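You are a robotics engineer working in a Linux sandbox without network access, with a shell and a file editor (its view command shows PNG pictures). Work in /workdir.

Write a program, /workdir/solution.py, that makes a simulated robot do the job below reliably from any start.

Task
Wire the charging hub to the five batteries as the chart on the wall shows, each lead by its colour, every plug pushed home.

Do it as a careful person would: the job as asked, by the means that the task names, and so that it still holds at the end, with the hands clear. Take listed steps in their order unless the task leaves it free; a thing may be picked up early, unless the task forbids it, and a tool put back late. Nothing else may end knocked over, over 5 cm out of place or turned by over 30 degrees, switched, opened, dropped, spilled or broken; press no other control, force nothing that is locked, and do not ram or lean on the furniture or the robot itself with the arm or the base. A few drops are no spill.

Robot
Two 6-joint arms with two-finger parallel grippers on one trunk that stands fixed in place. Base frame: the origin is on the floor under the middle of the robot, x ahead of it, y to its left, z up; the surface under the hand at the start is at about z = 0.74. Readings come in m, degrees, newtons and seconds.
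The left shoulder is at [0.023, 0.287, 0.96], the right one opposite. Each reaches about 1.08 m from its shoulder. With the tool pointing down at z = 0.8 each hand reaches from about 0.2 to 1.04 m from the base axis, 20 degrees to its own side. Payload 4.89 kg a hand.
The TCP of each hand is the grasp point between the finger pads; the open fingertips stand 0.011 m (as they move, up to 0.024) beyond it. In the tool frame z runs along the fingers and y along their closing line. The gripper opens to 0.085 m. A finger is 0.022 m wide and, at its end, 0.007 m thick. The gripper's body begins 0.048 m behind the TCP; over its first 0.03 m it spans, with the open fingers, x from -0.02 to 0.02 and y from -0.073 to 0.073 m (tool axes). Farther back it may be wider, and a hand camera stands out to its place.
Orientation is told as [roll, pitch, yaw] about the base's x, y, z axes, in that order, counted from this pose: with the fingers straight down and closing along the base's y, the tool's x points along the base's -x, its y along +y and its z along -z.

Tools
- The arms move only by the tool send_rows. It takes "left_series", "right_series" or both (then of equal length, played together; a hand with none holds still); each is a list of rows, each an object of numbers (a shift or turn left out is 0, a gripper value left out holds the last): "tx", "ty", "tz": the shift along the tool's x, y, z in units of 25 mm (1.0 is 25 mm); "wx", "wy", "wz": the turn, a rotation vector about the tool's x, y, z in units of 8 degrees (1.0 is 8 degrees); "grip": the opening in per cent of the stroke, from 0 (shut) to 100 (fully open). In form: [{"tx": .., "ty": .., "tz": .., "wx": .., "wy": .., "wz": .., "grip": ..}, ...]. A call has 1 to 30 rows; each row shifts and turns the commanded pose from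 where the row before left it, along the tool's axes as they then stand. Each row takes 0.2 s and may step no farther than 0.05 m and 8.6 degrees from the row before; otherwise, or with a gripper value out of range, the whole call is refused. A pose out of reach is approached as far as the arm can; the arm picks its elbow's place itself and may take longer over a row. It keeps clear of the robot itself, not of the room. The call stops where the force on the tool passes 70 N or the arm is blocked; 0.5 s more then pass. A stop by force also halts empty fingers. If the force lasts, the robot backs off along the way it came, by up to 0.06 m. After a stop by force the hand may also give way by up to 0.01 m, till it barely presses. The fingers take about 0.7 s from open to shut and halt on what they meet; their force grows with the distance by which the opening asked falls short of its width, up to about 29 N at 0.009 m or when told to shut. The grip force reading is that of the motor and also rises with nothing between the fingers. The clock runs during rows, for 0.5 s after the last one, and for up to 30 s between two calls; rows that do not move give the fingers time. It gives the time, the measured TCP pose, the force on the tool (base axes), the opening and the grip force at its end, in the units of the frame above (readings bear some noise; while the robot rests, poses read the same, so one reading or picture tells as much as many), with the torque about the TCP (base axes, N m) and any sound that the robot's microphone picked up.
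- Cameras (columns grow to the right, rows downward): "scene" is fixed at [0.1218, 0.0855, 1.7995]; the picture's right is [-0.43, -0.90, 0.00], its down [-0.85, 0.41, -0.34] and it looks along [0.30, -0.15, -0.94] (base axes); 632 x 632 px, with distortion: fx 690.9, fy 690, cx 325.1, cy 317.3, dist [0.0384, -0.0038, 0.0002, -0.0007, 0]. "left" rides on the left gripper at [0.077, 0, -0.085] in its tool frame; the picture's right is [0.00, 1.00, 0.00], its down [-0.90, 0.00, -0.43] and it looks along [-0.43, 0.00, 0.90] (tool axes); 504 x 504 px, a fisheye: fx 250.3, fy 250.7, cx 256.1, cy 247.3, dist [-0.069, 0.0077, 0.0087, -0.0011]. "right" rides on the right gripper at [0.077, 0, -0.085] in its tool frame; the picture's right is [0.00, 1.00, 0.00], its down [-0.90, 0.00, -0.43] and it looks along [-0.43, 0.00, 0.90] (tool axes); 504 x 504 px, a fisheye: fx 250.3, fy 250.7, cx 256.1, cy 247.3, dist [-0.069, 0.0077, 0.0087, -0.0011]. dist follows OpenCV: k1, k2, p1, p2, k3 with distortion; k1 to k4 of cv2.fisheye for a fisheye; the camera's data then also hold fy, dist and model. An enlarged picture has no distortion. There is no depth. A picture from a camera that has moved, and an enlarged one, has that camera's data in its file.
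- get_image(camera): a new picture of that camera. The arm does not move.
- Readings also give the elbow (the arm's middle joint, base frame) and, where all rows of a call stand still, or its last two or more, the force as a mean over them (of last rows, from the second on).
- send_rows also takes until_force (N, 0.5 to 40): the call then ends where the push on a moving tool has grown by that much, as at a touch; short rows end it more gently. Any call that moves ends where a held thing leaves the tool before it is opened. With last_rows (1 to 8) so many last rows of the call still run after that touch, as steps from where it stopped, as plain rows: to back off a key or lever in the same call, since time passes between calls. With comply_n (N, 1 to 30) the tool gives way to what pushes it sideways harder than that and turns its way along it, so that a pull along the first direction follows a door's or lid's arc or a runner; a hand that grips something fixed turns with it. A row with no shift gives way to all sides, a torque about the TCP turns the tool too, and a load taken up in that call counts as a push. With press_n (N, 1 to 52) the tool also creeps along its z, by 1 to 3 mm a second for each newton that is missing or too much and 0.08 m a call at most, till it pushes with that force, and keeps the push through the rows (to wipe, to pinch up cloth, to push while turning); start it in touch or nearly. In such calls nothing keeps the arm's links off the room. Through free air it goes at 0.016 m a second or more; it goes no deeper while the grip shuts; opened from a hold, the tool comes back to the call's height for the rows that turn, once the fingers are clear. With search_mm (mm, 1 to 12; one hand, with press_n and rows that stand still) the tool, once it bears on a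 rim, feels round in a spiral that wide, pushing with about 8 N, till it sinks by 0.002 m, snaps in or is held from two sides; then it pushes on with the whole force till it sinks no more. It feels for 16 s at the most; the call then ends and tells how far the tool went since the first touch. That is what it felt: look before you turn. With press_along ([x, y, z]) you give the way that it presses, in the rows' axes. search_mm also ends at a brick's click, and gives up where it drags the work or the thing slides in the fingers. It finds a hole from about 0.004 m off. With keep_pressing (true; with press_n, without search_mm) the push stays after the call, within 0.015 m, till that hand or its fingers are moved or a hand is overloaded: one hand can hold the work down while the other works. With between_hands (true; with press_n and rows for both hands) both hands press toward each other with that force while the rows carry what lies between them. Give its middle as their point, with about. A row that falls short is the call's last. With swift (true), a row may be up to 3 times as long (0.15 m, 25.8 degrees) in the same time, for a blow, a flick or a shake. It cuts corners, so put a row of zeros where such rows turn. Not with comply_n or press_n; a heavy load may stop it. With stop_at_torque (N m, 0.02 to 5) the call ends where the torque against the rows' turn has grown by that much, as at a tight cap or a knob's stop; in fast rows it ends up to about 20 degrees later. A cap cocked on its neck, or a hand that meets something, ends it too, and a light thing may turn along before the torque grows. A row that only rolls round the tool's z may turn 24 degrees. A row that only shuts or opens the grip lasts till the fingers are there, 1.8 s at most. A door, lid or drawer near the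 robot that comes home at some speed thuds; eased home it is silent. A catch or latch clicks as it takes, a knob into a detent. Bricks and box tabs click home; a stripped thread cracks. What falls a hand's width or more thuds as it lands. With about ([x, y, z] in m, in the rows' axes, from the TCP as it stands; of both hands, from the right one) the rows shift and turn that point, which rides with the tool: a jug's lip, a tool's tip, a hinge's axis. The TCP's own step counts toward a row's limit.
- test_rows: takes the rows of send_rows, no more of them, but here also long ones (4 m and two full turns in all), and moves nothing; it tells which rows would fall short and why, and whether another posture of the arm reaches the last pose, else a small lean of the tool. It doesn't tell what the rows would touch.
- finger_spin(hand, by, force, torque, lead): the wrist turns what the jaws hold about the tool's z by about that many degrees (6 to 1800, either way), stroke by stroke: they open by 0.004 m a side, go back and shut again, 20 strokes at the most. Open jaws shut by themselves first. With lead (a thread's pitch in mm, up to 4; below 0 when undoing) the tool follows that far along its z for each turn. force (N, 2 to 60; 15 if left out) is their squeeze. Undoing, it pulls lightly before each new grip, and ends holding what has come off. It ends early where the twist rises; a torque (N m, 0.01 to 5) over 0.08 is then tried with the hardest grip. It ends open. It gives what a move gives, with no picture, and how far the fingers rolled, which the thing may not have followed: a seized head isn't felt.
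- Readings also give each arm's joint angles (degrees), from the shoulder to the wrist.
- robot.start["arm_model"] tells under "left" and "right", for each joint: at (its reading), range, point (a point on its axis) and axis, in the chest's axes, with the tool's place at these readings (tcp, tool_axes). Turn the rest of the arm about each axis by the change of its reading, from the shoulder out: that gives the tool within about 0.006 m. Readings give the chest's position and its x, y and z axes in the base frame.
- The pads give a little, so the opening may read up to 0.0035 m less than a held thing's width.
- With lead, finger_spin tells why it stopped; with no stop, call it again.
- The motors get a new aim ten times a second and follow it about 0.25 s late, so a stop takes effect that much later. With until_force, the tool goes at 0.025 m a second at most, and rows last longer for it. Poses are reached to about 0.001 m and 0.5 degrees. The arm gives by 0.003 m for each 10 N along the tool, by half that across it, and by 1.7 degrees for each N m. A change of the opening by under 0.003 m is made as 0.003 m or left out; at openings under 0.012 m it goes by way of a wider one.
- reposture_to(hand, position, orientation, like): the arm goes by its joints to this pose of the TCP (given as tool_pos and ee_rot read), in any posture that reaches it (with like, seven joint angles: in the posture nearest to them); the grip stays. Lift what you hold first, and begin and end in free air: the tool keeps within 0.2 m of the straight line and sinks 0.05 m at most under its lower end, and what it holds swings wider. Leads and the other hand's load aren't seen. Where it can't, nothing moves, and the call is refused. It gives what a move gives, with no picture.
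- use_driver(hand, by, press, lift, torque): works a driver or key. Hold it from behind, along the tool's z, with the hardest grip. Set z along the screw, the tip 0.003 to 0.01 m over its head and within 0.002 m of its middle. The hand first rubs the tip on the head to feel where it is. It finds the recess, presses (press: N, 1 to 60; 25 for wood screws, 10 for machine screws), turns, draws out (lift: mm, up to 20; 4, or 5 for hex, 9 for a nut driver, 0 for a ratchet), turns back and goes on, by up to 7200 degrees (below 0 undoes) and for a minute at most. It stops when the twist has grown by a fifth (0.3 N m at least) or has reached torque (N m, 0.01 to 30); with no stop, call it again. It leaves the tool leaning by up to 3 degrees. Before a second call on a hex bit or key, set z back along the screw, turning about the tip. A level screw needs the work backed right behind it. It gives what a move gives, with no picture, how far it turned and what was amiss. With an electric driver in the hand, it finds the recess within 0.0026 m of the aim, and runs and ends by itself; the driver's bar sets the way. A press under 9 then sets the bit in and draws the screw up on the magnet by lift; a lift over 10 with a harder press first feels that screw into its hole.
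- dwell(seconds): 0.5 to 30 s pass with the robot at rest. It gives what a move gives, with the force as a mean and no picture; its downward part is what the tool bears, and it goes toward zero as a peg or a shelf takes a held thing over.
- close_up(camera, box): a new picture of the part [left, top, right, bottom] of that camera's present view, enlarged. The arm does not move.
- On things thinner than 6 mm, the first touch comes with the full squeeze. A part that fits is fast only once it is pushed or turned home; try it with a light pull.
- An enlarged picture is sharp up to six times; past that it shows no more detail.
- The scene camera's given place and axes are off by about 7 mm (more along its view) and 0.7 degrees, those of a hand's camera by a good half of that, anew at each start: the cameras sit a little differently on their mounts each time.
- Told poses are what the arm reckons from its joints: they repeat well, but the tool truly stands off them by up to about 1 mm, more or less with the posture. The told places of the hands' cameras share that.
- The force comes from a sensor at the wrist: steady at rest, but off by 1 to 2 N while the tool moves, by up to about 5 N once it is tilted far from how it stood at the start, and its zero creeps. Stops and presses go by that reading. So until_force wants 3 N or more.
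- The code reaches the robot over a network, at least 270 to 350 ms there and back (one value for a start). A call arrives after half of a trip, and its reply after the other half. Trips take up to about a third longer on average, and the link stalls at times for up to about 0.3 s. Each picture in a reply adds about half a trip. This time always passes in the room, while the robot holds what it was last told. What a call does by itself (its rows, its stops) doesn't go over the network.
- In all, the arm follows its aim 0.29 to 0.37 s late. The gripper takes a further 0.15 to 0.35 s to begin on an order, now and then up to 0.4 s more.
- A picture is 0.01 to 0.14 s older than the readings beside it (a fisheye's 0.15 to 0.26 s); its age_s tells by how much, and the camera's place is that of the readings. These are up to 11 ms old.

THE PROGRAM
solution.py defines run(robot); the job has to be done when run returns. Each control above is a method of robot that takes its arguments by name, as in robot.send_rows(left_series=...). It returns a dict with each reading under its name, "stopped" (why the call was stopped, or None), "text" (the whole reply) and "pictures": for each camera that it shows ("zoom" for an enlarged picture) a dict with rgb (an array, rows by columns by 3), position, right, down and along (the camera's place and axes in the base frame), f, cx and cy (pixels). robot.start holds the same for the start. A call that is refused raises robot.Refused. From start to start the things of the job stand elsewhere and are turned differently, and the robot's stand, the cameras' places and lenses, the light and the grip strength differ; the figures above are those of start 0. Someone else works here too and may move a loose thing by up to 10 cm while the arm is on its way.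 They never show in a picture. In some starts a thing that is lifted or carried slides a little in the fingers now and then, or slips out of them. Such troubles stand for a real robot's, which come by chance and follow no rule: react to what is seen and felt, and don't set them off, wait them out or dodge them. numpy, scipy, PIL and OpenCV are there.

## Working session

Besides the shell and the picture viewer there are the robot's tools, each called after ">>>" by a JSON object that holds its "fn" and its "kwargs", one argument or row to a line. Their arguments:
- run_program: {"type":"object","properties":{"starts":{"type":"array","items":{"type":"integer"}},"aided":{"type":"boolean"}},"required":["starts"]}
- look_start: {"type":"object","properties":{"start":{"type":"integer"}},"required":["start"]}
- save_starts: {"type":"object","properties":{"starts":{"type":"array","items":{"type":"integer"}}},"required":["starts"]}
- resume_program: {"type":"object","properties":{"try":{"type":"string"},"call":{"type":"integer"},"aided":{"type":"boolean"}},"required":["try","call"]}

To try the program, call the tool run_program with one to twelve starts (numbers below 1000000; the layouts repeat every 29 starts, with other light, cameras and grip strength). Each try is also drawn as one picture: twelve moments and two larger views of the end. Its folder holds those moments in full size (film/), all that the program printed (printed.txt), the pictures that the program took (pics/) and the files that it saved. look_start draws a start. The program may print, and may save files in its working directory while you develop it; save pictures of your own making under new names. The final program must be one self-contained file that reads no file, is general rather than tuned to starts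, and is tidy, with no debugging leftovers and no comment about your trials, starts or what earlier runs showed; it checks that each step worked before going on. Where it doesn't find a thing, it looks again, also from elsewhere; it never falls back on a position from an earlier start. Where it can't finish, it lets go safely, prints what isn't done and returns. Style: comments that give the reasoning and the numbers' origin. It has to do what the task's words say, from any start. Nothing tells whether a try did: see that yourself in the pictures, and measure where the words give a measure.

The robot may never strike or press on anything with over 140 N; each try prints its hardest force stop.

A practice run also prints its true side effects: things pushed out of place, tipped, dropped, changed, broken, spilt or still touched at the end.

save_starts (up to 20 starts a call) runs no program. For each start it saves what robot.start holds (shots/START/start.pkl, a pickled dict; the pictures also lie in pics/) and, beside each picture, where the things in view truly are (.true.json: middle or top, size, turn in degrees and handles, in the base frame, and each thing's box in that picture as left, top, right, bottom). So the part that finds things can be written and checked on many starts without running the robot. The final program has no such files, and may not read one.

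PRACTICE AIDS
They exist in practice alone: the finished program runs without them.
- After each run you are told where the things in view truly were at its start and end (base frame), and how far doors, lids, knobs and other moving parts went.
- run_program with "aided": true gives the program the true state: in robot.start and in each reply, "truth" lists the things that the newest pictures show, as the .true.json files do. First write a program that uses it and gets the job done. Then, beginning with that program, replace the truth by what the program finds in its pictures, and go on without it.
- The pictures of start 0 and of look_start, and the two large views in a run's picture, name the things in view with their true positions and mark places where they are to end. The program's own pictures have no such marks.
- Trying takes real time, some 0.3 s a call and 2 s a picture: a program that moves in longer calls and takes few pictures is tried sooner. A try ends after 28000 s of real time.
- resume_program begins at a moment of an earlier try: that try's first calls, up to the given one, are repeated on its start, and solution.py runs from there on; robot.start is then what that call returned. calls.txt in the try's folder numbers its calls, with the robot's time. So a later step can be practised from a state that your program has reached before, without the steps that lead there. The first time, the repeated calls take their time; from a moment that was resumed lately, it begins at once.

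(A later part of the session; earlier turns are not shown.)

>>> {"fn": "run_program", "kwargs": {
  "starts": [200,201,202,203,204,205,206,207,208,209,210,211]
}}

```text
start 200: the program ran to its end; ended at 499 s after 303 calls; force stops 0; side effects: none; picture: runs/053_start200/film.png
truly, at the start (base frame, m): red lead middle [0.476, -0.175, 0.742]; red wide plug middle [0.476, 0.099, 0.744], turned 0.0 degrees; red small plug middle [0.476, -0.449, 0.744], turned -180.0 degrees; blue lead middle [0.273, -0.159, 0.742]; blue wide plug middle [0.255, 0.115, 0.744], turned 4.0 degrees; blue small plug middle [0.291, -0.431, 0.744], turned -176.0 degrees; yellow lead middle [0.405, -0.058, 0.742]; yellow wide plug middle [0.396, 0.216, 0.744], turned 2.0 degrees; yellow small plug middle [0.413, -0.331, 0.744], turned -178.0 degrees; green lead middle [0.367, -0.125, 0.742]; green wide plug middle [0.358, 0.15, 0.744], turned 2.0 degrees; green small plug middle [0.376, -0.398, 0.744], turned -178.0 degrees; orange lead middle [0.292, 0.011, 0.742]; orange wide plug middle [0.288, 0.286, 0.744], turned 1.0 degrees; orange small plug middle [0.296, -0.262, 0.744], turned -179.0 degrees
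truly, at the end (base frame, m): red lead middle [0.38, -0.074, 0.752]; red wide plug middle [0.476, 0.121, 0.776], turned -90.0 degrees; red small plug middle [0.475, -0.265, 0.776], turned -90.0 degrees; blue lead middle [0.343, -0.038, 0.754]; blue wide plug middle [0.476, 0.083, 0.776], turned -90.0 degrees; blue small plug middle [0.475, -0.153, 0.776], turned -90.0 degrees; yellow lead middle [0.39, -0.164, 0.754]; yellow wide plug middle [0.476, 0.045, 0.776], turned -90.0 degrees; yellow small plug middle [0.475, -0.377, 0.776], turned -90.0 degrees; green lead middle [0.342, -0.11, 0.754]; green wide plug middle [0.476, 0.007, 0.776], turned -90.0 degrees; green small plug middle [0.475, -0.209, 0.776], turned -90.0 degrees; orange lead middle [0.35, -0.18, 0.754]; orange wide plug middle [0.476, -0.031, 0.776], turned -90.0 degrees; orange small plug middle [0.475, -0.321, 0.776], turned -90.0 degrees

start 201: the program ran to its end; ended at 552 s after 323 calls; force stops 0; side effects: none; picture: runs/053_start201/film.png
truly, at the start (base frame, m): red lead middle [0.421, 0.058, 0.742]; red wide plug middle [0.43, 0.332, 0.744], turned -2.0 degrees; red small plug middle [0.426, -0.215, 0.744], turned -172.0 degrees; blue lead middle [0.219, -0.081, 0.742]; blue wide plug middle [0.219, 0.194, 0.744], turned 0.0 degrees; blue small plug middle [0.219, -0.354, 0.744], turned -180.0 degrees; yellow lead middle [0.393, -0.028, 0.742]; yellow wide plug middle [0.361, 0.245, 0.744], turned 7.0 degrees; yellow small plug middle [0.425, -0.299, 0.744], turned -173.0 degrees; green lead middle [0.312, -0.176, 0.742]; green wide plug middle [0.291, 0.098, 0.744], turned 4.0 degrees; green small plug middle [0.333, -0.449, 0.744], turned -176.0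 degrees; orange lead middle [0.263, 0.034, 0.742]; orange wide plug middle [0.277, 0.308, 0.744], turned -3.0 degrees; orange small plug middle [0.249, -0.239, 0.744], turned 177.0 degrees
truly, at the end (base frame, m): red lead middle [0.333, -0.069, 0.752]; red wide plug middle [0.426, 0.121, 0.776], turned -90.0 degrees; red small plug middle [0.425, -0.265, 0.776], turned -90.0 degrees; blue lead middle [0.292, -0.035, 0.756]; blue wide plug middle [0.426, 0.083, 0.776], turned -90.0 degrees; blue small plug middle [0.425, -0.153, 0.776], turned -90.0 degrees; yellow lead middle [0.341, -0.166, 0.753]; yellow wide plug middle [0.426, 0.045, 0.776], turned -90.0 degrees; yellow small plug middle [0.425, -0.377, 0.776], turned -90.0 degrees; green lead middle [0.292, -0.099, 0.754]; green wide plug middle [0.426, 0.007, 0.776], turned -90.0 degrees; green small plug middle [0.425, -0.209, 0.776], turned -90.0 degrees; orange lead middle [0.3, -0.18, 0.755]; orange wide plug middle [0.427, -0.031, 0.776], turned -90.0 degrees; orange small plug middle [0.425, -0.321, 0.776], turned -90.0 degrees

start 202: the program ran to its end; ended at 542 s after 315 calls; force stops 0; side effects: none; picture: runs/053_start202/film.png
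truly, at the start (base frame, m): red lead middle [0.363, -0.055, 0.743]; red wide plug middle [0.337, 0.218, 0.744], turned 5.0 degrees; red small plug middle [0.384, -0.327, 0.744], turned -175.0 degrees; blue lead middle [0.282, -0.205, 0.742]; blue wide plug middle [0.292, 0.069, 0.744], turned -2.0 degrees; blue small plug middle [0.273, -0.479, 0.744], turned 178.0 degrees; yellow lead middle [0.416, -0.231, 0.743]; yellow wide plug middle [0.454, 0.04, 0.744], turned -6.0 degrees; yellow small plug middle [0.382, -0.502, 0.744], turned 172.0 degrees; green lead middle [0.444, -0.151, 0.742]; green wide plug middle [0.426, 0.12, 0.744], turned -5.0 degrees; green small plug middle [0.464, -0.423, 0.744], turned -176.0 degrees; orange lead middle [0.343, -0.059, 0.742]; orange wide plug middle [0.383, 0.203, 0.744], turned 8.0 degrees; orange small plug middle [0.306, -0.324, 0.744], turned 173.0 degrees
truly, at the end (base frame, m): red lead middle [0.375, -0.122, 0.755]; red wide plug middle [0.477, 0.071, 0.776], turned -90.0 degrees; red small plug middle [0.475, -0.315, 0.776], turned -90.0 degrees; blue lead middle [0.343, -0.085, 0.755]; blue wide plug middle [0.476, 0.033, 0.776], turned -90.0 degrees; blue small plug middle [0.475, -0.203, 0.776], turned -90.0 degrees; yellow lead middle [0.392, -0.215, 0.753]; yellow wide plug middle [0.476, -0.005, 0.776], turned -90.0 degrees; yellow small plug middle [0.475, -0.427, 0.776], turned -90.0 degrees; green lead middle [0.384, -0.167, 0.754]; green wide plug middle [0.477, -0.043, 0.776], turned -90.0 degrees; green small plug middle [0.475, -0.259, 0.776], turned -90.0 degrees; orange lead middle [0.352, -0.24, 0.753]; orange wide plug middle [0.477, -0.081, 0.776], turned -90.0 degrees; orange small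 plug middle [0.475, -0.371, 0.776], turned -90.0 degrees

start 203: the program ran to its end; ended at 453 s after 263 calls; force stops 0; side effects: none; picture: runs/053_start203/film.png
truly, at the start (base frame, m): red lead middle [0.41, 0.037, 0.742]; red wide plug middle [0.384, 0.31, 0.744], turned 6.0 degrees; red small plug middle [0.437, -0.235, 0.744], turned -174.0 degrees; blue lead middle [0.302, -0.145, 0.742]; blue wide plug middle [0.299, 0.129, 0.744], turned 0.0 degrees; blue small plug middle [0.302, -0.417, 0.744], turned -180.0 degrees; yellow lead middle [0.429, -0.079, 0.743]; yellow wide plug middle [0.415, 0.191, 0.744], turned 8.0 degrees; yellow small plug middle [0.426, -0.35, 0.744], turned -179.0 degrees; green lead middle [0.373, -0.151, 0.742]; green wide plug middle [0.346, 0.122, 0.744], turned 6.0 degrees; green small plug middle [0.401, -0.422, 0.744], turned -174.0 degrees; orange lead middle [0.312, 0.085, 0.743]; orange wide plug middle [0.326, 0.359, 0.744], turned -3.0 degrees; orange small plug middle [0.266, -0.181, 0.745], turned 157.0 degrees
truly, at the end (base frame, m): red lead middle [0.383, -0.025, 0.753]; red wide plug middle [0.476, 0.171, 0.776], turned -90.0 degrees; red small plug middle [0.475, -0.215, 0.776], turned -90.0 degrees; blue lead middle [0.343, 0.013, 0.756]; blue wide plug middle [0.477, 0.133, 0.776], turned -90.0 degrees; blue small plug middle [0.475, -0.103, 0.776], turned -90.0 degrees; yellow lead middle [0.388, -0.115, 0.754]; yellow wide plug middle [0.476, 0.095, 0.776], turned -90.0 degrees; yellow small plug middle [0.475, -0.327, 0.776], turned -90.0 degrees; green lead middle [0.348, -0.083, 0.755]; green wide plug middle [0.476, 0.057, 0.776], turned -90.0 degrees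; green small plug middle [0.475, -0.16, 0.776], turned -88.0 degrees; orange lead middle [0.35, -0.125, 0.754]; orange wide plug middle [0.477, 0.019, 0.776], turned -90.0 degrees; orange small plug middle [0.475, -0.271, 0.776], turned -90.0 degrees

start 204: the program ran to its end; ended at 484 s after 270 calls; force stops 0; side effects: none; picture: runs/053_start204/film.png
truly, at the start (base frame, m): red lead middle [0.486, -0.007, 0.742]; red wide plug middle [0.48, 0.267, 0.744], turned 0.0 degrees; red small plug middle [0.495, -0.28, 0.746], turned -180.0 degrees; blue lead middle [0.401, -0.236, 0.743]; blue wide plug middle [0.417, 0.034, 0.744], turned -12.0 degrees; blue small plug middle [0.419, -0.508, 0.744], turned -178.0 degrees; yellow lead middle [0.528, -0.14, 0.743]; yellow wide plug middle [0.563, 0.131, 0.744], turned -8.0 degrees; yellow small plug middle [0.472, -0.407, 0.744], turned 161.0 degrees; green lead middle [0.519, -0.208, 0.743]; green wide plug middle [0.528, 0.065, 0.744], turned -1.0 degrees; green small plug middle [0.481, -0.477, 0.744], turned 169.0 degrees; orange lead middle [0.378, 0.011, 0.742]; orange wide plug middle [0.357, 0.28, 0.744], turned 4.0 degrees; orange small plug middle [0.42, -0.254, 0.744], turned 178.0 degrees
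truly, at the end (base frame, m): red lead middle [0.474, -0.071, 0.758]; red wide plug middle [0.577, 0.121, 0.776], turned -90.0 degrees; red small plug middle [0.575, -0.265, 0.776], turned -90.0 degrees; blue lead middle [0.443, -0.029, 0.754]; blue wide plug middle [0.577, 0.083, 0.776], turned -90.0 degrees; blue small plug middle [0.575, -0.153, 0.776], turned -90.0 degrees; yellow lead middle [0.494, -0.166, 0.751]; yellow wide plug middle [0.577, 0.045, 0.776], turned -90.0 degrees; yellow small plug middle [0.575, -0.377, 0.776], turned -90.0 degrees; green lead middle [0.462, -0.131, 0.755]; green wide plug middle [0.576, 0.007, 0.776], turned -90.0 degrees; green small plug middle [0.575, -0.209, 0.776], turned -90.0 degrees; orange lead middle [0.449, -0.179, 0.756]; orange wide plug middle [0.576, -0.031, 0.777], turned -90.0 degrees; orange small plug middle [0.575, -0.321, 0.776], turned -90.0 degrees

start 205: the program ran to its end; ended at 469 s after 275 calls; force stops 0; side effects: none; picture: runs/053_start205/film.png
truly, at the start (base frame, m): red lead middle [0.464, 0.058, 0.742]; red wide plug middle [0.485, 0.331, 0.744], turned -4.0 degrees; red small plug middle [0.444, -0.215, 0.744], turned 176.0 degrees; blue lead middle [0.276, -0.046, 0.742]; blue wide plug middle [0.261, 0.228, 0.744], turned 3.0 degrees; blue small plug middle [0.291, -0.319, 0.744], turned -177.0 degrees; yellow lead middle [0.429, -0.034, 0.742]; yellow wide plug middle [0.433, 0.241, 0.744], turned -1.0 degrees; yellow small plug middle [0.429, -0.307, 0.744], turned 178.0 degrees; green lead middle [0.39, -0.104, 0.742]; green wide plug middle [0.38, 0.17, 0.744], turned -5.0 degrees; green small plug middle [0.425, -0.374, 0.744], turned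 -166.0 degrees; orange lead middle [0.34, 0.07, 0.742]; orange wide plug middle [0.355, 0.344, 0.744], turned -3.0 degrees; orange small plug middle [0.325, -0.203, 0.744], turned 177.0 degrees
truly, at the end (base frame, m): red lead middle [0.381, 0.032, 0.751]; red wide plug middle [0.476, 0.221, 0.776], turned -90.0 degrees; red small plug middle [0.475, -0.165, 0.776], turned -90.0 degrees; blue lead middle [0.342, 0.066, 0.755]; blue wide plug middle [0.477, 0.183, 0.776], turned -90.0 degrees; blue small plug middle [0.475, -0.053, 0.776], turned -90.0 degrees; yellow lead middle [0.389, -0.065, 0.754]; yellow wide plug middle [0.477, 0.145, 0.776], turned -90.0 degrees; yellow small plug middle [0.475, -0.277, 0.776], turned -91.0 degrees; green lead middle [0.342, -0.011, 0.754]; green wide plug middle [0.477, 0.107, 0.776], turned -90.0 degrees; green small plug middle [0.475, -0.109, 0.776], turned -90.0 degrees; orange lead middle [0.349, -0.079, 0.755]; orange wide plug middle [0.477, 0.069, 0.776], turned -90.0 degrees; orange small plug middle [0.475, -0.221, 0.776], turned -90.0 degrees

start 206: the program ran to its end; ended at 531 s after 296 calls; force stops 0; side effects: none; picture: runs/053_start206/film.png
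truly, at the start (base frame, m): red lead middle [0.354, 0.098, 0.743]; red wide plug middle [0.269, 0.359, 0.744], turned 19.0 degrees; red small plug middle [0.429, -0.165, 0.745], turned -169.0 degrees; blue lead middle [0.238, -0.135, 0.742]; blue wide plug middle [0.24, 0.14, 0.744], turned 0.0 degrees; blue small plug middle [0.237, -0.408, 0.744], turned 180.0 degrees; yellow lead middle [0.412, 0.014, 0.742]; yellow wide plug middle [0.424, 0.286, 0.744], turned -2.0 degrees; yellow small plug middle [0.392, -0.254, 0.744], turned -173.0 degrees; green lead middle [0.346, -0.063, 0.742]; green wide plug middle [0.307, 0.208, 0.744], turned 8.0 degrees; green small plug middle [0.384, -0.334, 0.744], turned -172.0 degrees; orange lead middle [0.262, 0.016, 0.743]; orange wide plug middle [0.334, 0.27, 0.746], turned -42.0 degrees; orange small plug middle [0.245, -0.255, 0.744], turned 174.0 degrees
truly, at the end (base frame, m): red lead middle [0.325, -0.022, 0.754]; red wide plug middle [0.427, 0.171, 0.776], turned -90.0 degrees; red small plug middle [0.425, -0.215, 0.776], turned -90.0 degrees; blue lead middle [0.294, 0.012, 0.755]; blue wide plug middle [0.427, 0.133, 0.776], turned -90.0 degrees; blue small plug middle [0.425, -0.103, 0.776], turned -90.0 degrees; yellow lead middle [0.343, -0.113, 0.752]; yellow wide plug middle [0.426, 0.095, 0.776], turned -90.0 degrees; yellow small plug middle [0.425, -0.327, 0.776], turned -90.0 degrees; green lead middle [0.301, -0.085, 0.754]; green wide plug middle [0.427, 0.057, 0.776], turned -90.0 degrees; green small plug middle [0.425, -0.159, 0.776], turned -90.0 degrees; orange lead middle [0.299, -0.121, 0.755]; orange wide plug middle [0.426, 0.019, 0.776], turned -90.0 degrees; orange small plug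 middle [0.425, -0.271, 0.776], turned -90.0 degrees

start 207: the program ran to its end; ended at 584 s after 328 calls; force stops 0; side effects: none; picture: runs/053_start207/film.png
truly, at the start (base frame, m): red lead middle [0.563, 0.051, 0.742]; red wide plug middle [0.577, 0.325, 0.744], turned -5.0 degrees; red small plug middle [0.542, -0.221, 0.744], turned 177.0 degrees; blue lead middle [0.5, -0.195, 0.742]; blue wide plug middle [0.537, 0.077, 0.745], turned -7.0 degrees; blue small plug middle [0.454, -0.464, 0.744], turned 170.0 degrees; yellow lead middle [0.521, -0.053, 0.743]; yellow wide plug middle [0.505, 0.219, 0.744], turned 1.0 degrees; yellow small plug middle [0.536, -0.325, 0.744], turned -179.0 degrees; green lead middle [0.511, -0.06, 0.744]; green wide plug middle [0.53, 0.212, 0.744], turned -6.0 degrees; green small plug middle [0.481, -0.329, 0.747], turned -180.0 degrees; orange lead middle [0.425, -0.002, 0.742]; orange wide plug middle [0.428, 0.272, 0.744], turned -1.0 degrees; orange small plug middle [0.423, -0.276, 0.744], turned 179.0 degrees
truly, at the end (base frame, m): red lead middle [0.478, -0.017, 0.754]; red wide plug middle [0.576, 0.171, 0.776], turned -90.0 degrees; red small plug middle [0.575, -0.215, 0.776], turned -90.0 degrees; blue lead middle [0.488, -0.049, 0.761]; blue wide plug middle [0.577, 0.133, 0.776], turned -90.0 degrees; blue small plug middle [0.575, -0.103, 0.776], turned -90.0 degrees; yellow lead middle [0.487, -0.111, 0.758]; yellow wide plug middle [0.576, 0.095, 0.776], turned -90.0 degrees; yellow small plug middle [0.575, -0.327, 0.776], turned -90.0 degrees; green lead middle [0.48, -0.087, 0.753]; green wide plug middle [0.576, 0.057, 0.776], turned -90.0 degrees; green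 small plug middle [0.575, -0.159, 0.776], turned -90.0 degrees; orange lead middle [0.449, -0.127, 0.754]; orange wide plug middle [0.576, 0.019, 0.776], turned -90.0 degrees; orange small plug middle [0.575, -0.271, 0.776], turned -90.0 degrees

start 208: the program ran to its end; ended at 541 s after 299 calls; force stops 0; side effects: none; picture: runs/053_start208/film.png
truly, at the start (base frame, m): red lead middle [0.529, -0.17, 0.743]; red wide plug middle [0.506, 0.104, 0.746], turned 10.0 degrees; red small plug middle [0.533, -0.443, 0.744], turned 178.0 degrees; blue lead middle [0.312, -0.053, 0.742]; blue wide plug middle [0.316, 0.221, 0.744], turned -1.0 degrees; blue small plug middle [0.308, -0.327, 0.744], turned 179.0 degrees; yellow lead middle [0.523, -0.053, 0.742]; yellow wide plug middle [0.529, 0.219, 0.744], turned -7.0 degrees; yellow small plug middle [0.521, -0.323, 0.744], turned -174.0 degrees; green lead middle [0.431, -0.222, 0.742]; green wide plug middle [0.394, 0.05, 0.744], turned 8.0 degrees; green small plug middle [0.468, -0.493, 0.744], turned -172.0 degrees; orange lead middle [0.361, -0.148, 0.742]; orange wide plug middle [0.346, 0.126, 0.744], turned 3.0 degrees; orange small plug middle [0.376, -0.421, 0.744], turned -177.0 degrees
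truly, at the end (base frame, m): red lead middle [0.428, -0.069, 0.752]; red wide plug middle [0.526, 0.121, 0.776], turned -90.0 degrees; red small plug middle [0.525, -0.265, 0.776], turned -90.0 degrees; blue lead middle [0.392, -0.035, 0.755]; blue wide plug middle [0.527, 0.083, 0.776], turned -90.0 degrees; blue small plug middle [0.525, -0.153, 0.775], turned -90.0 degrees; yellow lead middle [0.442, -0.164, 0.754]; yellow wide plug middle [0.527, 0.045, 0.776], turned -90.0 degrees; yellow small plug middle [0.525, -0.377, 0.776], turned -90.0 degrees; green lead middle [0.392, -0.112, 0.753]; green wide plug middle [0.526, 0.007, 0.776], turned -90.0 degrees; green small plug middle [0.525, -0.209, 0.776], turned -90.0 degrees; orange lead middle [0.4, -0.182, 0.753]; orange wide plug middle [0.527, -0.031, 0.776], turned -90.0 degrees; orange small plug middle [0.525, -0.321, 0.775], turned -90.0 degrees

start 209: the program ran to its end; ended at 480 s after 274 calls; force stops 0; side effects: none; picture: runs/053_start209/film.png
truly, at the start (base frame, m): red lead middle [0.499, -0.106, 0.742]; red wide plug middle [0.499, 0.168, 0.744], turned 0.0 degrees; red small plug middle [0.498, -0.38, 0.744], turned 180.0 degrees; blue lead middle [0.314, -0.269, 0.742]; blue wide plug middle [0.341, 0.001, 0.744], turned -13.0 degrees; blue small plug middle [0.323, -0.542, 0.744], turned -178.0 degrees; yellow lead middle [0.445, -0.149, 0.742]; yellow wide plug middle [0.459, 0.125, 0.744], turned -3.0 degrees; yellow small plug middle [0.431, -0.422, 0.744], turned 177.0 degrees; green lead middle [0.337, -0.179, 0.744]; green wide plug middle [0.313, 0.085, 0.744], turned -15.0 degrees; green small plug middle [0.348, -0.446, 0.744], turned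 -177.0 degrees; orange lead middle [0.364, -0.072, 0.742]; orange wide plug middle [0.375, 0.202, 0.744], turned -2.0 degrees; orange small plug middle [0.353, -0.345, 0.744], turned 178.0 degrees
truly, at the end (base frame, m): red lead middle [0.426, -0.122, 0.752]; red wide plug middle [0.526, 0.071, 0.776], turned -90.0 degrees; red small plug middle [0.525, -0.315, 0.776], turned -90.0 degrees; blue lead middle [0.392, -0.083, 0.756]; blue wide plug middle [0.527, 0.033, 0.776], turned -90.0 degrees; blue small plug middle [0.525, -0.203, 0.776], turned -90.0 degrees; yellow lead middle [0.441, -0.215, 0.754]; yellow wide plug middle [0.527, -0.005, 0.776], turned -90.0 degrees; yellow small plug middle [0.525, -0.427, 0.776], turned -90.0 degrees; green lead middle [0.391, -0.158, 0.755]; green wide plug middle [0.527, -0.043, 0.776], turned -90.0 degrees; green small plug middle [0.525, -0.259, 0.776], turned -90.0 degrees; orange lead middle [0.399, -0.224, 0.754]; orange wide plug middle [0.527, -0.081, 0.776], turned -90.0 degrees; orange small plug middle [0.525, -0.371, 0.776], turned -90.0 degrees

start 210: the program ran to its end; ended at 555 s after 323 calls; force stops 0; side effects: none; picture: runs/053_start210/film.png
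truly, at the start (base frame, m): red lead middle [0.42, 0.002, 0.742]; red wide plug middle [0.424, 0.277, 0.744], turned -1.0 degrees; red small plug middle [0.409, -0.27, 0.744], turned 174.0 degrees; blue lead middle [0.21, 0.007, 0.742]; blue wide plug middle [0.21, 0.281, 0.744], turned 0.0 degrees; blue small plug middle [0.211, -0.267, 0.744], turned -180.0 degrees; yellow lead middle [0.408, 0.108, 0.742]; yellow wide plug middle [0.411, 0.382, 0.744], turned 0.0 degrees; yellow small plug middle [0.408, -0.166, 0.744], turned 180.0 degrees; green lead middle [0.377, -0.072, 0.742]; green wide plug middle [0.387, 0.202, 0.744], turned -2.0 degrees; green small plug middle [0.367, -0.345, 0.744], turned 178.0 degrees; orange lead middle [0.321, 0.163, 0.742]; orange wide plug middle [0.325, 0.437, 0.744], turned -1.0 degrees; orange small plug middle [0.317, -0.111, 0.744], turned 179.0 degrees
truly, at the end (base frame, m): red lead middle [0.334, 0.068, 0.753]; red wide plug middle [0.427, 0.271, 0.776], turned -90.0 degrees; red small plug middle [0.425, -0.115, 0.776], turned -90.0 degrees; blue lead middle [0.293, 0.114, 0.755]; blue wide plug middle [0.427, 0.233, 0.776], turned -90.0 degrees; blue small plug middle [0.425, -0.003, 0.776], turned -90.0 degrees; yellow lead middle [0.343, -0.011, 0.752]; yellow wide plug middle [0.426, 0.195, 0.776], turned -90.0 degrees; yellow small plug middle [0.425, -0.227, 0.776], turned -90.0 degrees; green lead middle [0.308, 0.01, 0.755]; green wide plug middle [0.426, 0.157, 0.776], turned -90.0 degrees; green small plug middle [0.425, -0.059, 0.776], turned -90.0 degrees; orange lead middle [0.3, -0.025, 0.754]; orange wide plug middle [0.427, 0.119, 0.776], turned -90.0 degrees; orange small plug middle [0.425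, -0.171, 0.776], turned -90.0 degrees

start 211: the program ran to its end; ended at 561 s after 308 calls; force stops 0; side effects: none; picture: runs/053_start211/film.png
truly, at the start (base frame, m): red lead middle [0.401, 0.193, 0.742]; red wide plug middle [0.402, 0.467, 0.744], turned 0.0 degrees; red small plug middle [0.401, -0.08, 0.744], turned 180.0 degrees; blue lead middle [0.208, 0.01, 0.742]; blue wide plug middle [0.208, 0.285, 0.744], turned 0.0 degrees; blue small plug middle [0.208, -0.263, 0.744], turned -180.0 degrees; yellow lead middle [0.423, 0.027, 0.742]; yellow wide plug middle [0.417, 0.302, 0.744], turned 1.0 degrees; yellow small plug middle [0.429, -0.246, 0.744], turned -179.0 degrees; green lead middle [0.339, 0.058, 0.742]; green wide plug middle [0.358, 0.332, 0.744], turned -4.0 degrees; green small plug middle [0.319, -0.214, 0.744], turned 176.0 degrees; orange lead middle [0.321, 0.131, 0.742]; orange wide plug middle [0.327, 0.406, 0.744], turned -1.0 degrees; orange small plug middle [0.314, -0.142, 0.744], turned 179.0 degrees
truly, at the end (base frame, m): red lead middle [0.326, 0.077, 0.752]; red wide plug middle [0.426, 0.271, 0.776], turned -90.0 degrees; red small plug middle [0.425, -0.115, 0.776], turned -90.0 degrees; blue lead middle [0.293, 0.114, 0.755]; blue wide plug middle [0.426, 0.233, 0.776], turned -90.0 degrees; blue small plug middle [0.425, -0.003, 0.776], turned -90.0 degrees; yellow lead middle [0.34, -0.015, 0.754]; yellow wide plug middle [0.426, 0.195, 0.776], turned -90.0 degrees; yellow small plug middle [0.425, -0.227, 0.776], turned -90.0 degrees; green lead middle [0.301, 0.014, 0.754]; green wide plug middle [0.426, 0.157, 0.776], turned -90.0 degrees; green small plug middle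 [0.425, -0.059, 0.776], turned -90.0 degrees; orange lead middle [0.3, -0.031, 0.753]; orange wide plug middle [0.426, 0.119, 0.776], turned -90.0 degrees; orange small plug middle [0.425, -0.171, 0.776], turned -90.0 degrees
```

```bash
cd /workdir; for d in runs/053_start*; do echo "== $d"; cat $d/printed.txt; done; ls runs/053_start207 runs/053_start207/film; ls runs/053_start207/pics | head -12
```

```text
== runs/053_start200
== runs/053_start201
== runs/053_start202
== runs/053_start203
== runs/053_start204
== runs/053_start205
== runs/053_start206
== runs/053_start207
== runs/053_start208
== runs/053_start209
== runs/053_start210
== runs/053_start211
runs/053_start207:
calls.txt
film
film.png
pics
printed.txt
solution.py

runs/053_start207/film:
00_0s.png
01_26s.png
02_49s.png
03_86s.png
04_109s.png
05_138s.png
06_181s.png
07_227s.png
08_286s.png
09_398s.png
10_496s.png
11_584s.png
000_left.json
000_left.png
000_right.json
000_right.png
000_scene.json
000_scene.png
001_left.json
001_left.png
002_right.json
002_right.png
004_left.json
004_left.png
```

View /workdir/runs/053_start207/film.png

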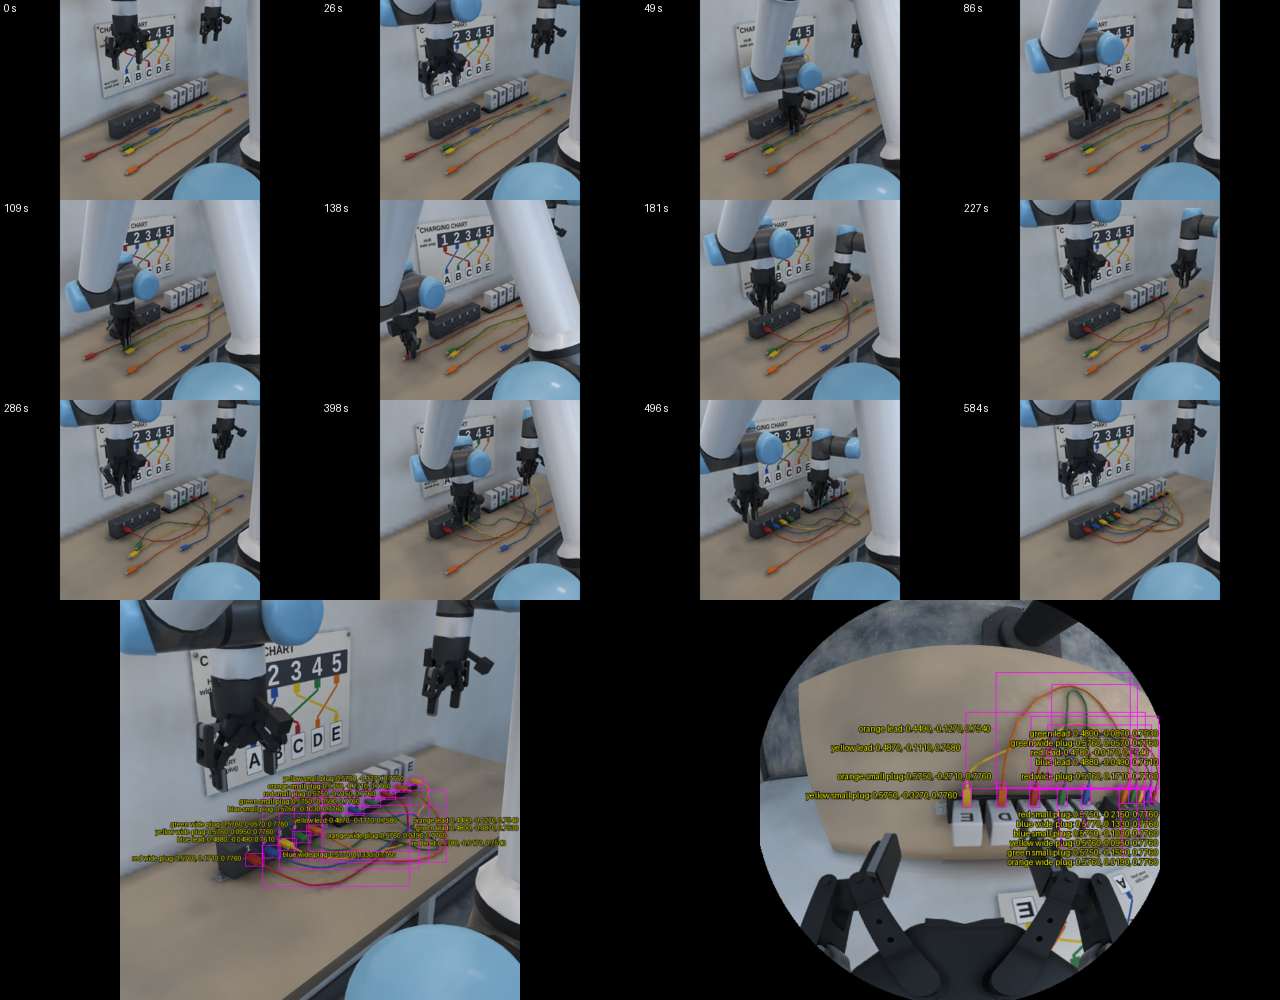

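```bash
cd /workdir; head -30 runs/053_start203/calls.txt | cut -c1-250; echo ...; tail -30 runs/053_start203/calls.txt | cut -c1-250; ls runs/053_start203/pics | tail -30; cat dev/verdict.py
```

```text
1 0.2 s get_image
2 0.9 s get_image
3 3.2 s send_rows
4 3.5 s get_image
5 4.1 s get_image
6 6.6 s send_rows
7 7.0 s close_up
8 7.6 s close_up
9 9.9 s send_rows
10 10.3 s close_up
11 10.8 s close_up
12 13.3 s send_rows
13 13.7 s close_up
14 14.2 s close_up
15 16.8 s send_rows
16 17.2 s close_up
17 17.7 s close_up
18 19.8 s send_rows
19 20.1 s close_up
20 20.6 s close_up
21 22.7 s send_rows
22 23.1 s close_up
23 23.7 s close_up
24 27.2 s send_rows
25 27.6 s get_image
26 28.1 s get_image
27 29.9 s send_rows
28 32.7 s send_rows
29 33.1 s close_up
30 36.4 s send_rows
...
234 407.1 s send_rows
235 410.3 s send_rows
236 414.3 s send_rows
237 415.5 s send_rows
238 417.1 s send_rows
239 418.8 s send_rows
240 420.4 s send_rows
241 420.7 s test_rows
242 423.1 s send_rows
243 423.5 s close_up
244 425.1 s send_rows
245 426.4 s send_rows
246 429.1 s send_rows
247 433.1 s send_rows
248 434.4 s send_rows
249 436.0 s send_rows
250 437.7 s send_rows
251 440.2 s send_rows
252 442.7 s send_rows
253 443.1 s close_up
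254 443.7 s close_up
255 444.6 s close_up
256 445.3 s close_up
257 446.1 s close_up
258 446.9 s close_up
259 447.6 s close_up
260 448.3 s close_up
261 449.0 s close_up
262 449.7 s close_up
263 452.8 s send_rows
249_right.json
249_right.png
252_zoom.json
252_zoom.png
261_zoom.json
261_zoom.png
271_zoom.json
271_zoom.png
283_zoom.json
283_zoom.png
293_zoom.json
293_zoom.png
294_zoom.json
294_zoom.png
295_zoom.json
295_zoom.png
296_zoom.json
296_zoom.png
297_zoom.json
297_zoom.png
299_zoom.json
299_zoom.png
300_zoom.json
300_zoom.png
301_zoom.json
301_zoom.png
302_zoom.json
302_zoom.png
303_zoom.json
303_zoom.png
# verdict.py: short per-run figures from the debug logs
import re,glob,sys
for fn in sorted(sum([glob.glob(f'runs/{p}_*/log.txt') for p in sys.argv[1:]],[])):
    T=open(fn).read()
    print(fn.split('/')[1],{k:T.count(v) for k,v in dict(pop='heard: pop',thud='thud',slip='held thing left',fail='plug_in -> False',nopick='pick_up -> ()',miss='MISSING',mf='MOVE FAILED',fs='FORCE STOP',again='plug_in_again ->',hid='hidden_plugs ->',tip='tip_over ->').items() if T.count(v)})
```

```bash
cd /workdir; sed -n 1330,1806p solution.py
```

```text
        if paths:
            move_together(paths)

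    def make_room(self, arm, pose):
        """Send the other hand outward if this one is to come too near it."""
        other = next(other for other in self.arms.values() if other is not arm)
        lack = HANDS_APART - other.side * (other.command.position[1] - pose.position[1])
        if lack > 0.02:
            goal = other.off_shoulder(other.command.shifted(lack * other.side * Y))
            other.move(*other.detour(other.command, goal), goal)

    def go_over(self, arm, pose, opening):
        """Take an empty hand to travel height over a pose, if it can go down there."""
        self.make_room(arm, pose)
        path = self.across(arm, self.hover(pose))
        return arm.can_reach(*path, self.raised(pose), pose) and arm.move(*path, opening=opening)

    def approach(self, plug, find_holds):
        """Bring a hand over a plug: (hold, plug and bench as seen from there), or None.

        The hand goes down only on a plug that it has just seen from above, for
        the survey is coarse and someone may have moved the plug since.
        """
        def is_under_hand(hold):
            return hold.arm is arm and arm.command.gap(self.hover(hold.pose)) < 0.03

        arm, top = None, None
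        for looks in range(4):
            holds = find_holds(plug, top)[:10]
            if looks > 1:       # don't waver between holds that each look best from the other
                holds.sort(key=is_under_hand, reverse=True)
            for hold in holds:
                if is_under_hand(hold):
                    if arm.can_reach(self.raised(hold.pose), hold.pose):
                        if abs(arm.opening - hold.opening) > 0.002:
                            arm.open(hold.opening)
                        return hold, plug, top
                    continue
                if arm not in (None, hold.arm):
                    self.withdraw()
                if self.go_over(*hold):
                    arm = hold.arm
                    break
            else:
                return None
            plug, top = self.examine(arm, plug)
            if plug is None:
                return None
        return None

    def touch_down(self, arm, pose, beyond=0.004):
        """Go down to a pose by feel; gives how far above it the fingers met something."""
        down = pose.axes[:, 2]
        if not arm.move(self.raised(pose), pose.shifted(-0.03 * down), pose.shifted(-0.016 * down)):
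            return np.inf
        arm.move(pose.shifted(beyond * down), step=0.0018, until_force=TOUCH)
        return arm.pose.position[2] - pose.position[2]

    @staticmethod
    def seize(arm, plug):
        """Shut the fingers on a plug, unless something else has got between them.

        They first go only to the plug's width, where a cord beside it is felt.
        The full squeeze would crush that cord and shoot the plug out.  A plug that
        turns between the pads loses touch for a moment, which ends the call early.
        """
        width = plug.width_between(arm.pose.angles[1])
        if any(arm.open(width) for _ in range(3)) and arm.opening < width + 0.001:
            arm.close()

    def lower(self, arm):
        """Bring what the fingers hold down by feel, so that it can't fall when they open."""
        if arm.holds(2 * CORD_RADIUS):
            arm.move(arm.command.at_height(self.bench + FINGERTIP - 0.004),
                     step=0.0018, until_force=TOUCH)

    def let_go(self, arm, opening):
        """Open no wider than that, so as not to touch a neighbour, and leave upward."""
        arm.open(opening)
        clear = arm.command.shifted(-0.02 * arm.command.axes[:, 2])
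        arm.move(clear, self.raised(clear))

    def way_up(self, arm, plug):
        """The path that lifts a gripped plug to travel height.

        Backing off slackens the cord and draws the blade from under other leads.
        Lifted right under plugs that sit in their ports, the cord would lever them
        out; so it is first drawn away to where their cords have come down.
        """
        clear, way = arm.command.shifted(-0.02 * arm.command.axes[:, 2]), turned(plug.heading)[:, 0]
        others_in = any(colour != plug.colour for colour, _ in self.plugged)
        lack = others_in * max(0.0, 0.12 - (self.middle - plug.middle)[0])
        for out, back in product((lack, lack / 2, 0.0), (0.05, 0.015)):
            near, low, far = (clear.shifted(-distance * way - shift * X)
                              for distance, shift in ((0.015, 0), (0.015, out), (back, out)))
            if all(self.clearance(pose, arm.opening) > 0.002 and arm.has_room(pose)
                   for pose in (near, low, far)):
                return near, low, self.raised(far)
        return clear, clear, self.raised(clear)

    def carry(self, arm, held, goal):
        """Take a held plug over the top to a pose; true if the hand got there."""
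        self.make_room(arm, goal)
        start, over = self.raised(arm.command), self.raised(goal)
        if not arm.can_reach(start, over, goal):
            return False
        anchor = self.anchor(held.key)
        if anchor is None or np.linalg.norm(goal.position - anchor) < 0.7 * CORD_LENGTH:
            return arm.move(start, over, goal, goal)
        # Little slack is left: go the last 0.1 m by feel, in case the cord is caught.
        way = start.position - over.position
        near = over.shifted(min(0.1, np.linalg.norm(way)) * unit(way))
        return arm.move(start, near) and arm.move(over, goal, goal, until_force=12)

    # Handling loose plugs

    def take(self, plug):
        """Grip a plug where it lies, fit for plugging in; gives it as it was seen, or None."""
        found = self.approach(plug, self.grips)
        self.misses[plug.key] += 1 if found else 2      # without a hold a second try is no use
        if not found:
            return None
        (arm, pose, opening), plug, top = found
        height, upright = self.touch_down(arm, pose), not pose.angles[1:].any()
        if height < 0.002 and not (upright and any(top.crowding(plug))):
            self.seize(arm, plug)
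        if height < 0.0055 and upright and not arm.shut:
            # Upright fingers can pass over a cord and take the plug by its upper half.
            arm.move(pose.shifted(max(height, OVER_CORD) * Z), opening=opening)
            self.seize(arm, plug)
        if arm.holds(plug.kind.width):
            self.misses[plug.key] = 0
            return plug
        self.let_go(arm, opening)
        return None

    def pick_up(self, plugs):
        """Lift one or both ends of a lead: (arm, plug as held at ORIGIN, as it lay) for each.

        With an end in each hand, neither gets dragged or twisted over while the
        other is plugged in.  The hands carry them in step, to keep the cord slack.
        """
        taken = {}
        for plug in plugs:
            seen = self.take(plug)
            if not seen:
                for arm in taken:
                    self.let_go(arm, arm.opening + 2 * GRIP_PLAY)
                return []
            taken[self.arms[seen.kind]] = seen
        grips = [(arm, gripped(plug, arm), plug) for arm, plug in taken.items()]
        paths = {arm: self.way_up(arm, plug) for arm, plug in taken.items()}
        if len(grips) == 2:
            place = self.seated(plugs[0].key).tail
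            for arm, held, _ in grips:
                paths[arm] += self.raised(holding(held, place, 0.0)),
                place = place - arm.side * HANDS_APART * Y
        if not move_together(paths):
            # Go on with one plug at most, so that the hands can't pull against each other.
            grips.sort(key=lambda grip: not grip[0].holds(BODY_THICKNESS))
            for grip in grips[1:]:
                self.put_down(*grip)
            del grips[1:]
        return grips

    def layings(self, arm, held, plug):
        """Poses that lay a held plug on a free place, pointing away from its other end."""
        anchor = self.anchor(plug.key)
        for place in self.free_places(plug):
            heading = plug.heading if anchor is None else heading_of(place - anchor)
            heading = np.clip(heading, -120, 120)       # well within the last joint's range
            front = place + BODY_LENGTH / 2 * turned(heading)[:, 0]
            poses = [holding(held, front, heading, held.roll + tilt) for tilt in (0, 12, -12)]
            yield from islice((pose for pose in poses if arm.has_room(pose)
                               and self.clearance(pose, 0.03) > 0.004), 1)

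    def put_down(self, arm, held, plug):
        """Lay a held plug on a free place, or else back where it lay."""
        back = holding(held, plug.front, plug.heading, held.roll)
        for pose in (*islice(self.layings(arm, held, plug), 8), back):
            if not arm.holds(2 * CORD_RADIUS) or self.carry(arm, held, pose.shifted(0.018 * Z)):
                break
        self.lower(arm)
        opening = max(arm.opening, held.kind.width) + 2 * GRIP_PLAY
        if held.on_its_side and arm.holds(BODY_THICKNESS):
            self.tip_over(arm, opening, side=(-1) ** self.moves[plug.key])
        self.let_go(arm, opening)

    def tip_over(self, arm, opening, side):
        """Lay a plug flat that stands on its side between the fingers.

        A fingertip sweeps across, just higher than a flat plug.  The cord's twist
        may turn the plug back, so a second try should go to the other side.
        """
        arm.open(opening)
        start = standing_on(self.bench + BODY_THICKNESS + 0.0012, arm.command.position,
                            arm.command.angles, opening)
        end = start.shifted(side * 0.026 * turned(start.angles[0])[:, 1])
        if self.clearance(end, opening) > 0.002:
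            arm.move(start, end, step=0.004)

    def move_aside(self, plug):
        """Pinch a plug anyhow and lay it on a free place."""
        found = self.approach(plug, self.pinches)
        if not found:
            return False
        (arm, pose, opening), plug, _ = found
        if self.touch_down(arm, pose, beyond=0.0) < 0.003:
            self.seize(arm, plug)
        if not arm.holds(BODY_THICKNESS):
            self.let_go(arm, opening)
            return False
        held = gripped(plug, arm)
        arm.move(*self.way_up(arm, plug))
        self.put_down(arm, held, plug)
        return True

    def drag_out(self, plug):
        """Draw a plug away from the ports or the trunk under the fingertips.

        They grip its top only a little better than the bench grips its underside.
        So they go slowly, and stop before they can have slipped to within 5 mm of
        its edge, where they would roll it over.
        """
        found = self.approach(plug, self.presses)
        if found:
            (arm, pose, _), plug, _ = found
            if -0.0025 < self.touch_down(arm, pose) < 0.006:
                way, _ = self.way_out(plug.middle)
                overlap = (plug.middle - pose.position) @ way + PAD_HALF_WIDTH + plug.kind.width / 2
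                stroke = np.clip(2 * (overlap - 0.005), 0.01, 0.029)    # they slip half of it
                arm.shift(-0.002 * Z)       # about 7 N
                arm.shift(stroke * way, step=0.001, until_force=12)
            arm.move(self.raised(arm.command))
        return bool(found)

    def tows(self, plug):
        """Short pulls on a plug's cord that bring it to a better place, the best first.

        Each is a hold on the cord and where to take it.  The fingers cross no
        other lead, for the cord would hook it and might pull it from its port.
        """
        foreign, anchor = self.top.foreign(plug.colour), self.anchor(plug.key)
        tows, places, doubts = [], [], []
        for cord, arm in product(self.top.trace_cord(plug)[1:60:2], self.arms.values()):
            clutter = self.top.cut_out(foreign, cord.point, cord.heading, (0.028, 0.032))
            if not cord.shows or clutter.any():
                continue
            slants = [(0, 0), (6, 0), (-6, 0)]
            yaw = (cord.heading + 100) % 180 - 100      # a cord can be gripped either way round
            hold = next(self.holds_at(arm, cord.point, [yaw], slants, 0.014), None)
            for turn, length in product((0, 30, -30, 60, -60), (0.03, 0.06, 0.1)) if hold else []:
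                way = -length * turned(cord.heading + turn)[:, 0]
                end = standing_on(self.bench + OVER_CORD, cord.point + way, (yaw + turn, 0, 0),
                                  hold.opening)
                # The cord draws straight, and then the plug trails behind the fingers.
                rest = cord.point + way - plug.middle
                pull = np.linalg.norm(rest) - cord.length - BODY_LENGTH / 2 - SLEEVE_LENGTH
                taut = anchor is not None and (
                    np.linalg.norm(cord.point + way - anchor) > 0.85 * (CORD_LENGTH - cord.length))
                crosses = self.top.cut_out(foreign, cord.point + way / 2, cord.heading + turn,
                                           (length, 0.012)).any()
                if (pull > 0.015 and not taut and not crosses and arm.has_room(end)
                        and self.clearance(end, hold.opening) > 0.005):
                    tows.append((hold, end))
                    places.append(plug.middle + pull * unit(rest))
                    # Far from the fingers the plug follows less surely; the far arm is second best.
                    doubts.append(2 * cord.length + 0.3 * (arm.side * cord.point[1] < 0))
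        after = self.drawbacks(plug, np.array(places)) if tows else []
        best = {}
        for number in np.argsort(after + np.array(doubts)):
            best.setdefault(*tows[number])      # one pull for each hold is enough
        return list(best.items())

    def tow(self, plug):
        """Pull a plug some way by its cord."""
        for (arm, pose, opening), end in self.tows(plug)[:12]:
            self.make_room(arm, end)
            path = pose.shifted(0.005 * Z), end
            if arm.can_reach(self.raised(pose), *path) and self.go_over(arm, pose, opening):
                if self.touch_down(arm, self.onto_cord(arm, pose, plug.colour)) < 0.002:
                    arm.close(2 * CORD_RADIUS - 0.0013)     # firm, without crushing it
                    if arm.opening < 2 * CORD_RADIUS + 0.001 and arm.move(path[0]):
                        arm.move(end, until_force=6)        # in case the cord is caught
                self.let_go(arm, opening)
                return True
        return False

    def onto_cord(self, arm, pose, colour):
        """The pose, shifted sideways to where a look from above shows the cord."""
        point = np.append(pose.point(FINGERTIP * Z)[:2], self.bench + CORD_RADIUS)
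        top = TopView([arm.zoom(point, 0.04)], point, (0.08, 0.08), 0.001)
        across = top.cut_out(top.strength[colour], point, pose.angles[0], (0.016, 0.04)).mean(1)
        score, (right, _) = best_match(cv2.blur(across[None], (3, 1)))
        shifted = pose.shifted(-right * top.resolution * turned(pose.angles[0])[:, 1])
        return shifted if score > 0.3 and self.clearance(shifted, arm.opening) > 0.002 else pose

    # Plugging in

    def plug_in(self, arm, held):
        """Push a held plug home in its port and let go; false if it stays in the hand."""
        kind, seated = held.kind, self.seated(held.key)
        port, (ahead, left, _) = seated.front, seated.axes.T

        def pose_at(tip):
            return holding(held, tip - kind.blade * ahead, seated.heading)

        def tip_miss():
            return held.carried(ORIGIN, arm.pose).tip - port

        def fits():
            return (held and arm.holds(kind.width)
                    and self.clearance(pose_at(port + kind.blade * ahead), kind.width) > 0.0005)

        # From here the camera sees plug and port in one picture, so that its own
        # errors drop out.  A leaning hand must hold the plug lower for that.
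        look_from = pose_at(port - 0.012 * ahead - 0.00015 * abs(held.pitch) * Z)
        if not (arm.holds(kind.width) and self.clearance(look_from, kind.width) > 0.002
                and self.carry(arm, held, look_from)):
            return False
        held, view = self.measure_hold(arm, held, HELD)
        seen_port = find_port(view, kind, port, 0.004, margin=0.001)
        port = port if seen_port is None else (port + seen_port) / 2
        # A port takes a blade that is about 1 mm off, so these aims cover twice that.
        aims = ((0, 0), (0, 0), (0, -1.4), (0, 1.4), (1, 0), (-1, 0))
        for number, (aside, up) in enumerate(aims):
            if number:
                # Touching the face above the port tells the camera how far away the plug is.
                arm.move(pose_at(port - 0.006 * ahead + 0.005 * Z))
                arm.shift(0.014 * ahead, step=0.0012, until_force=TOUCH)
                held, _ = self.measure_hold(arm, held, SLID,
                                            lambda plug: (plug.tip - port) @ ahead / 0.0004)
                arm.shift(-0.005 * ahead)
            if not fits():
                return False
            aim = 0.001 * (aside * left + up * Z)
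            arm.move(pose_at(port + aim - 0.006 * ahead))
            arm.shift(aim - 0.003 * ahead - tip_miss())     # the arm misses by up to 1 mm
            if self.push_home(arm, kind, ahead, lambda: tip_miss() @ ahead):
                self.let_go(arm, kind.width + 2 * GRIP_PLAY)
                self.plugged.add(held.key)
                return True
        return False

    @staticmethod
    def measure_hold(arm, held, spread, contact=None):
        """How the plug sits in the fingers now, for it may have slid; and the picture."""
        guess = held.carried(ORIGIN, arm.pose)
        view = arm.zoom(guess.ahead(-0.012), 0.032)
        seen, share = Outline(view, guess).fit(guess, spread, contact)
        return seen.carried(arm.pose, ORIGIN) if share > 0.4 else None, view

    @staticmethod
    def push_home(arm, kind, ahead, depth):
        """Push the plug in; true if it is fast, else it is drawn out again.

        Only if a light push gets the blade into the port follows a firm one,
        just over the 30 N that a plug may need.  A plug that snaps is home; if
        none is heard, it must be deep enough and stand a light pull.
        """
        arm.shift((kind.blade + 0.006 - depth()) * ahead, step=0.0012, until_force=12)
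        if depth() > 0.001 and not arm.heard_snap:
            arm.shift(0.018 * ahead, step=0.0012, until_force=31)
        snapped = arm.heard_snap
        arm.relax()
        if snapped:
            return True
        deep = depth() > kind.blade - 0.0015
        pull = {"step": 0.0015, "until_force": 6} if deep else {}
        return not arm.shift(-(depth() + 0.006) * ahead, **pull) and deep and arm.holds(kind.width)

    def plug_in_again(self, plug):
        """Take a plug out that sits short or askew in its port, and push it in anew.

        Leaning back, the hand has room to turn with a plug that sits askew.
        """
        self.tries[plug.key] += 1
        self.plugged.discard(plug.key)      # so that it is no obstacle to the hand
        self.withdraw()
        arm, opening = self.arms[plug.kind], plug.kind.width + 2 * GRIP_PLAY
        place = plug.ahead(-GRIP_PLACE)
        holds = self.holds_at(arm, place, [plug.heading, 0.6 * plug.heading],
                              [(0, lean) for lean in (0, 14, 27)], opening,
                              height=place[2] - BODY_THICKNESS / 2 - self.bench)
        hold = next((hold for hold in holds if self.go_over(*hold)), None)
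        if hold and self.touch_down(arm, hold.pose, beyond=0.0) < 0.003:
            self.seize(arm, plug)
        if not arm.holds(plug.kind.width):
            self.let_go(arm, opening)
            self.plugged.add(plug.key)
            return
        held = gripped(plug, arm)
        arm.shift(-0.015 * plug.axes[:, 0], step=0.003)
        del self.short[plug.key]
        if not self.plug_in(arm, held):
            self.put_down(arm, held, plug.moved((-0.07, 0, BODY_THICKNESS / 2 - PORT_HEIGHT)))

    # The whole

    def free(self, plug):
        """Make a plug easier to take; false if there is no way."""
        self.moves[plug.key] += 1
        ways = self.move_aside, self.drag_out, self.tow
        if not any(way(plug) for way in (ways if self.moves[plug.key] % 4 else ways[::-1])):
            return False
        self.misses[plug.key] = 0
        return True

    def work_on(self, loose):
        """One step: wire the next lead, or free a plug of it or one that it would trap."""
        plugs = self.next_lead(loose)
        course = self.course(plugs[0].colour)
        stuck = [plug for plug in loose if self.misses[plug.key] >= 2 or not self.grips(plug)]
        for plug in loose:
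            # Behind wired leads there is hardly room to free a plug that is stuck near the
            # ports, and one near the trunk they would push off the bench.
            trapped = (covering(course, plug.ahead(-GRIP_PLACE)) > 0.6
                       or plug in stuck and self.way_out(plug.middle)[0] is not None)
            if trapped and plug not in plugs and self.moves[plug.key] < 4 and self.free(plug):
                return
        self.tries.update(plug.key for plug in plugs)
        if any(plug in stuck and self.free(plug) for plug in plugs):
            return
        # The end that is less sure to be gripped comes first.  If it can't be freed,
        # plugging in the other may draw it out.
        plugs = [plug for plug in plugs if plug not in stuck] or plugs
        plugs.sort(key=lambda plug: (bool(self.grips(plug, self.top)),
                                     not any(self.top.crowding(plug))))
        if sum(self.arms[plug.kind].side * plug.middle[1] for plug in plugs) < HANDS_APART + 0.1:
            del plugs[1:]
        failed = []
        for arm, held, plug in self.pick_up(plugs):
            if not self.plug_in(arm, held):
                arm.move(self.raised(arm.command))
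                failed.append((arm, held, plug))
        for grip in failed:
            self.put_down(*grip)

    def wire(self):
        self.find_ports()
        self.learn_colours()
        self.find_chart()
        for _ in range(len(self.chart) * MAX_TRIES):
            loose = self.loose_plugs()
            if loose:
                self.work_on(loose)
                continue
            believed = set(self.plugged)
            if self.inspect():
                return
            short = [plug for key, plug in self.short.items() if self.tries[key] < MAX_TRIES]
            if short:
                self.plug_in_again(short[0])
            elif believed <= self.plugged:
                break
        raise GiveUp("some plugs could not be found, gripped or pushed home")

    def stand_clear(self):
        """End with open hands, well above everything."""
        for arm in self.arms.values():
            if arm.shut:
                self.lower(arm)
                self.let_go(arm, arm.opening + 2 * GRIP_PLAY)
        if self.middle is not None:
            self.withdraw()


def run(robot):
    job = Job(robot)
    try:
        job.wire()
    except (GiveUp, robot.Refused) as reason:
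        print(f"Stopped early: {reason}.")
        for colour, kind in ((colour, kind) for colour in COLOURS for kind in KINDS):
            if (colour, kind) not in job.plugged - job.short.keys():
                print(f"Not done: the {colour} lead's {kind.name} plug is not home in its port.")
    job.stand_clear()
```

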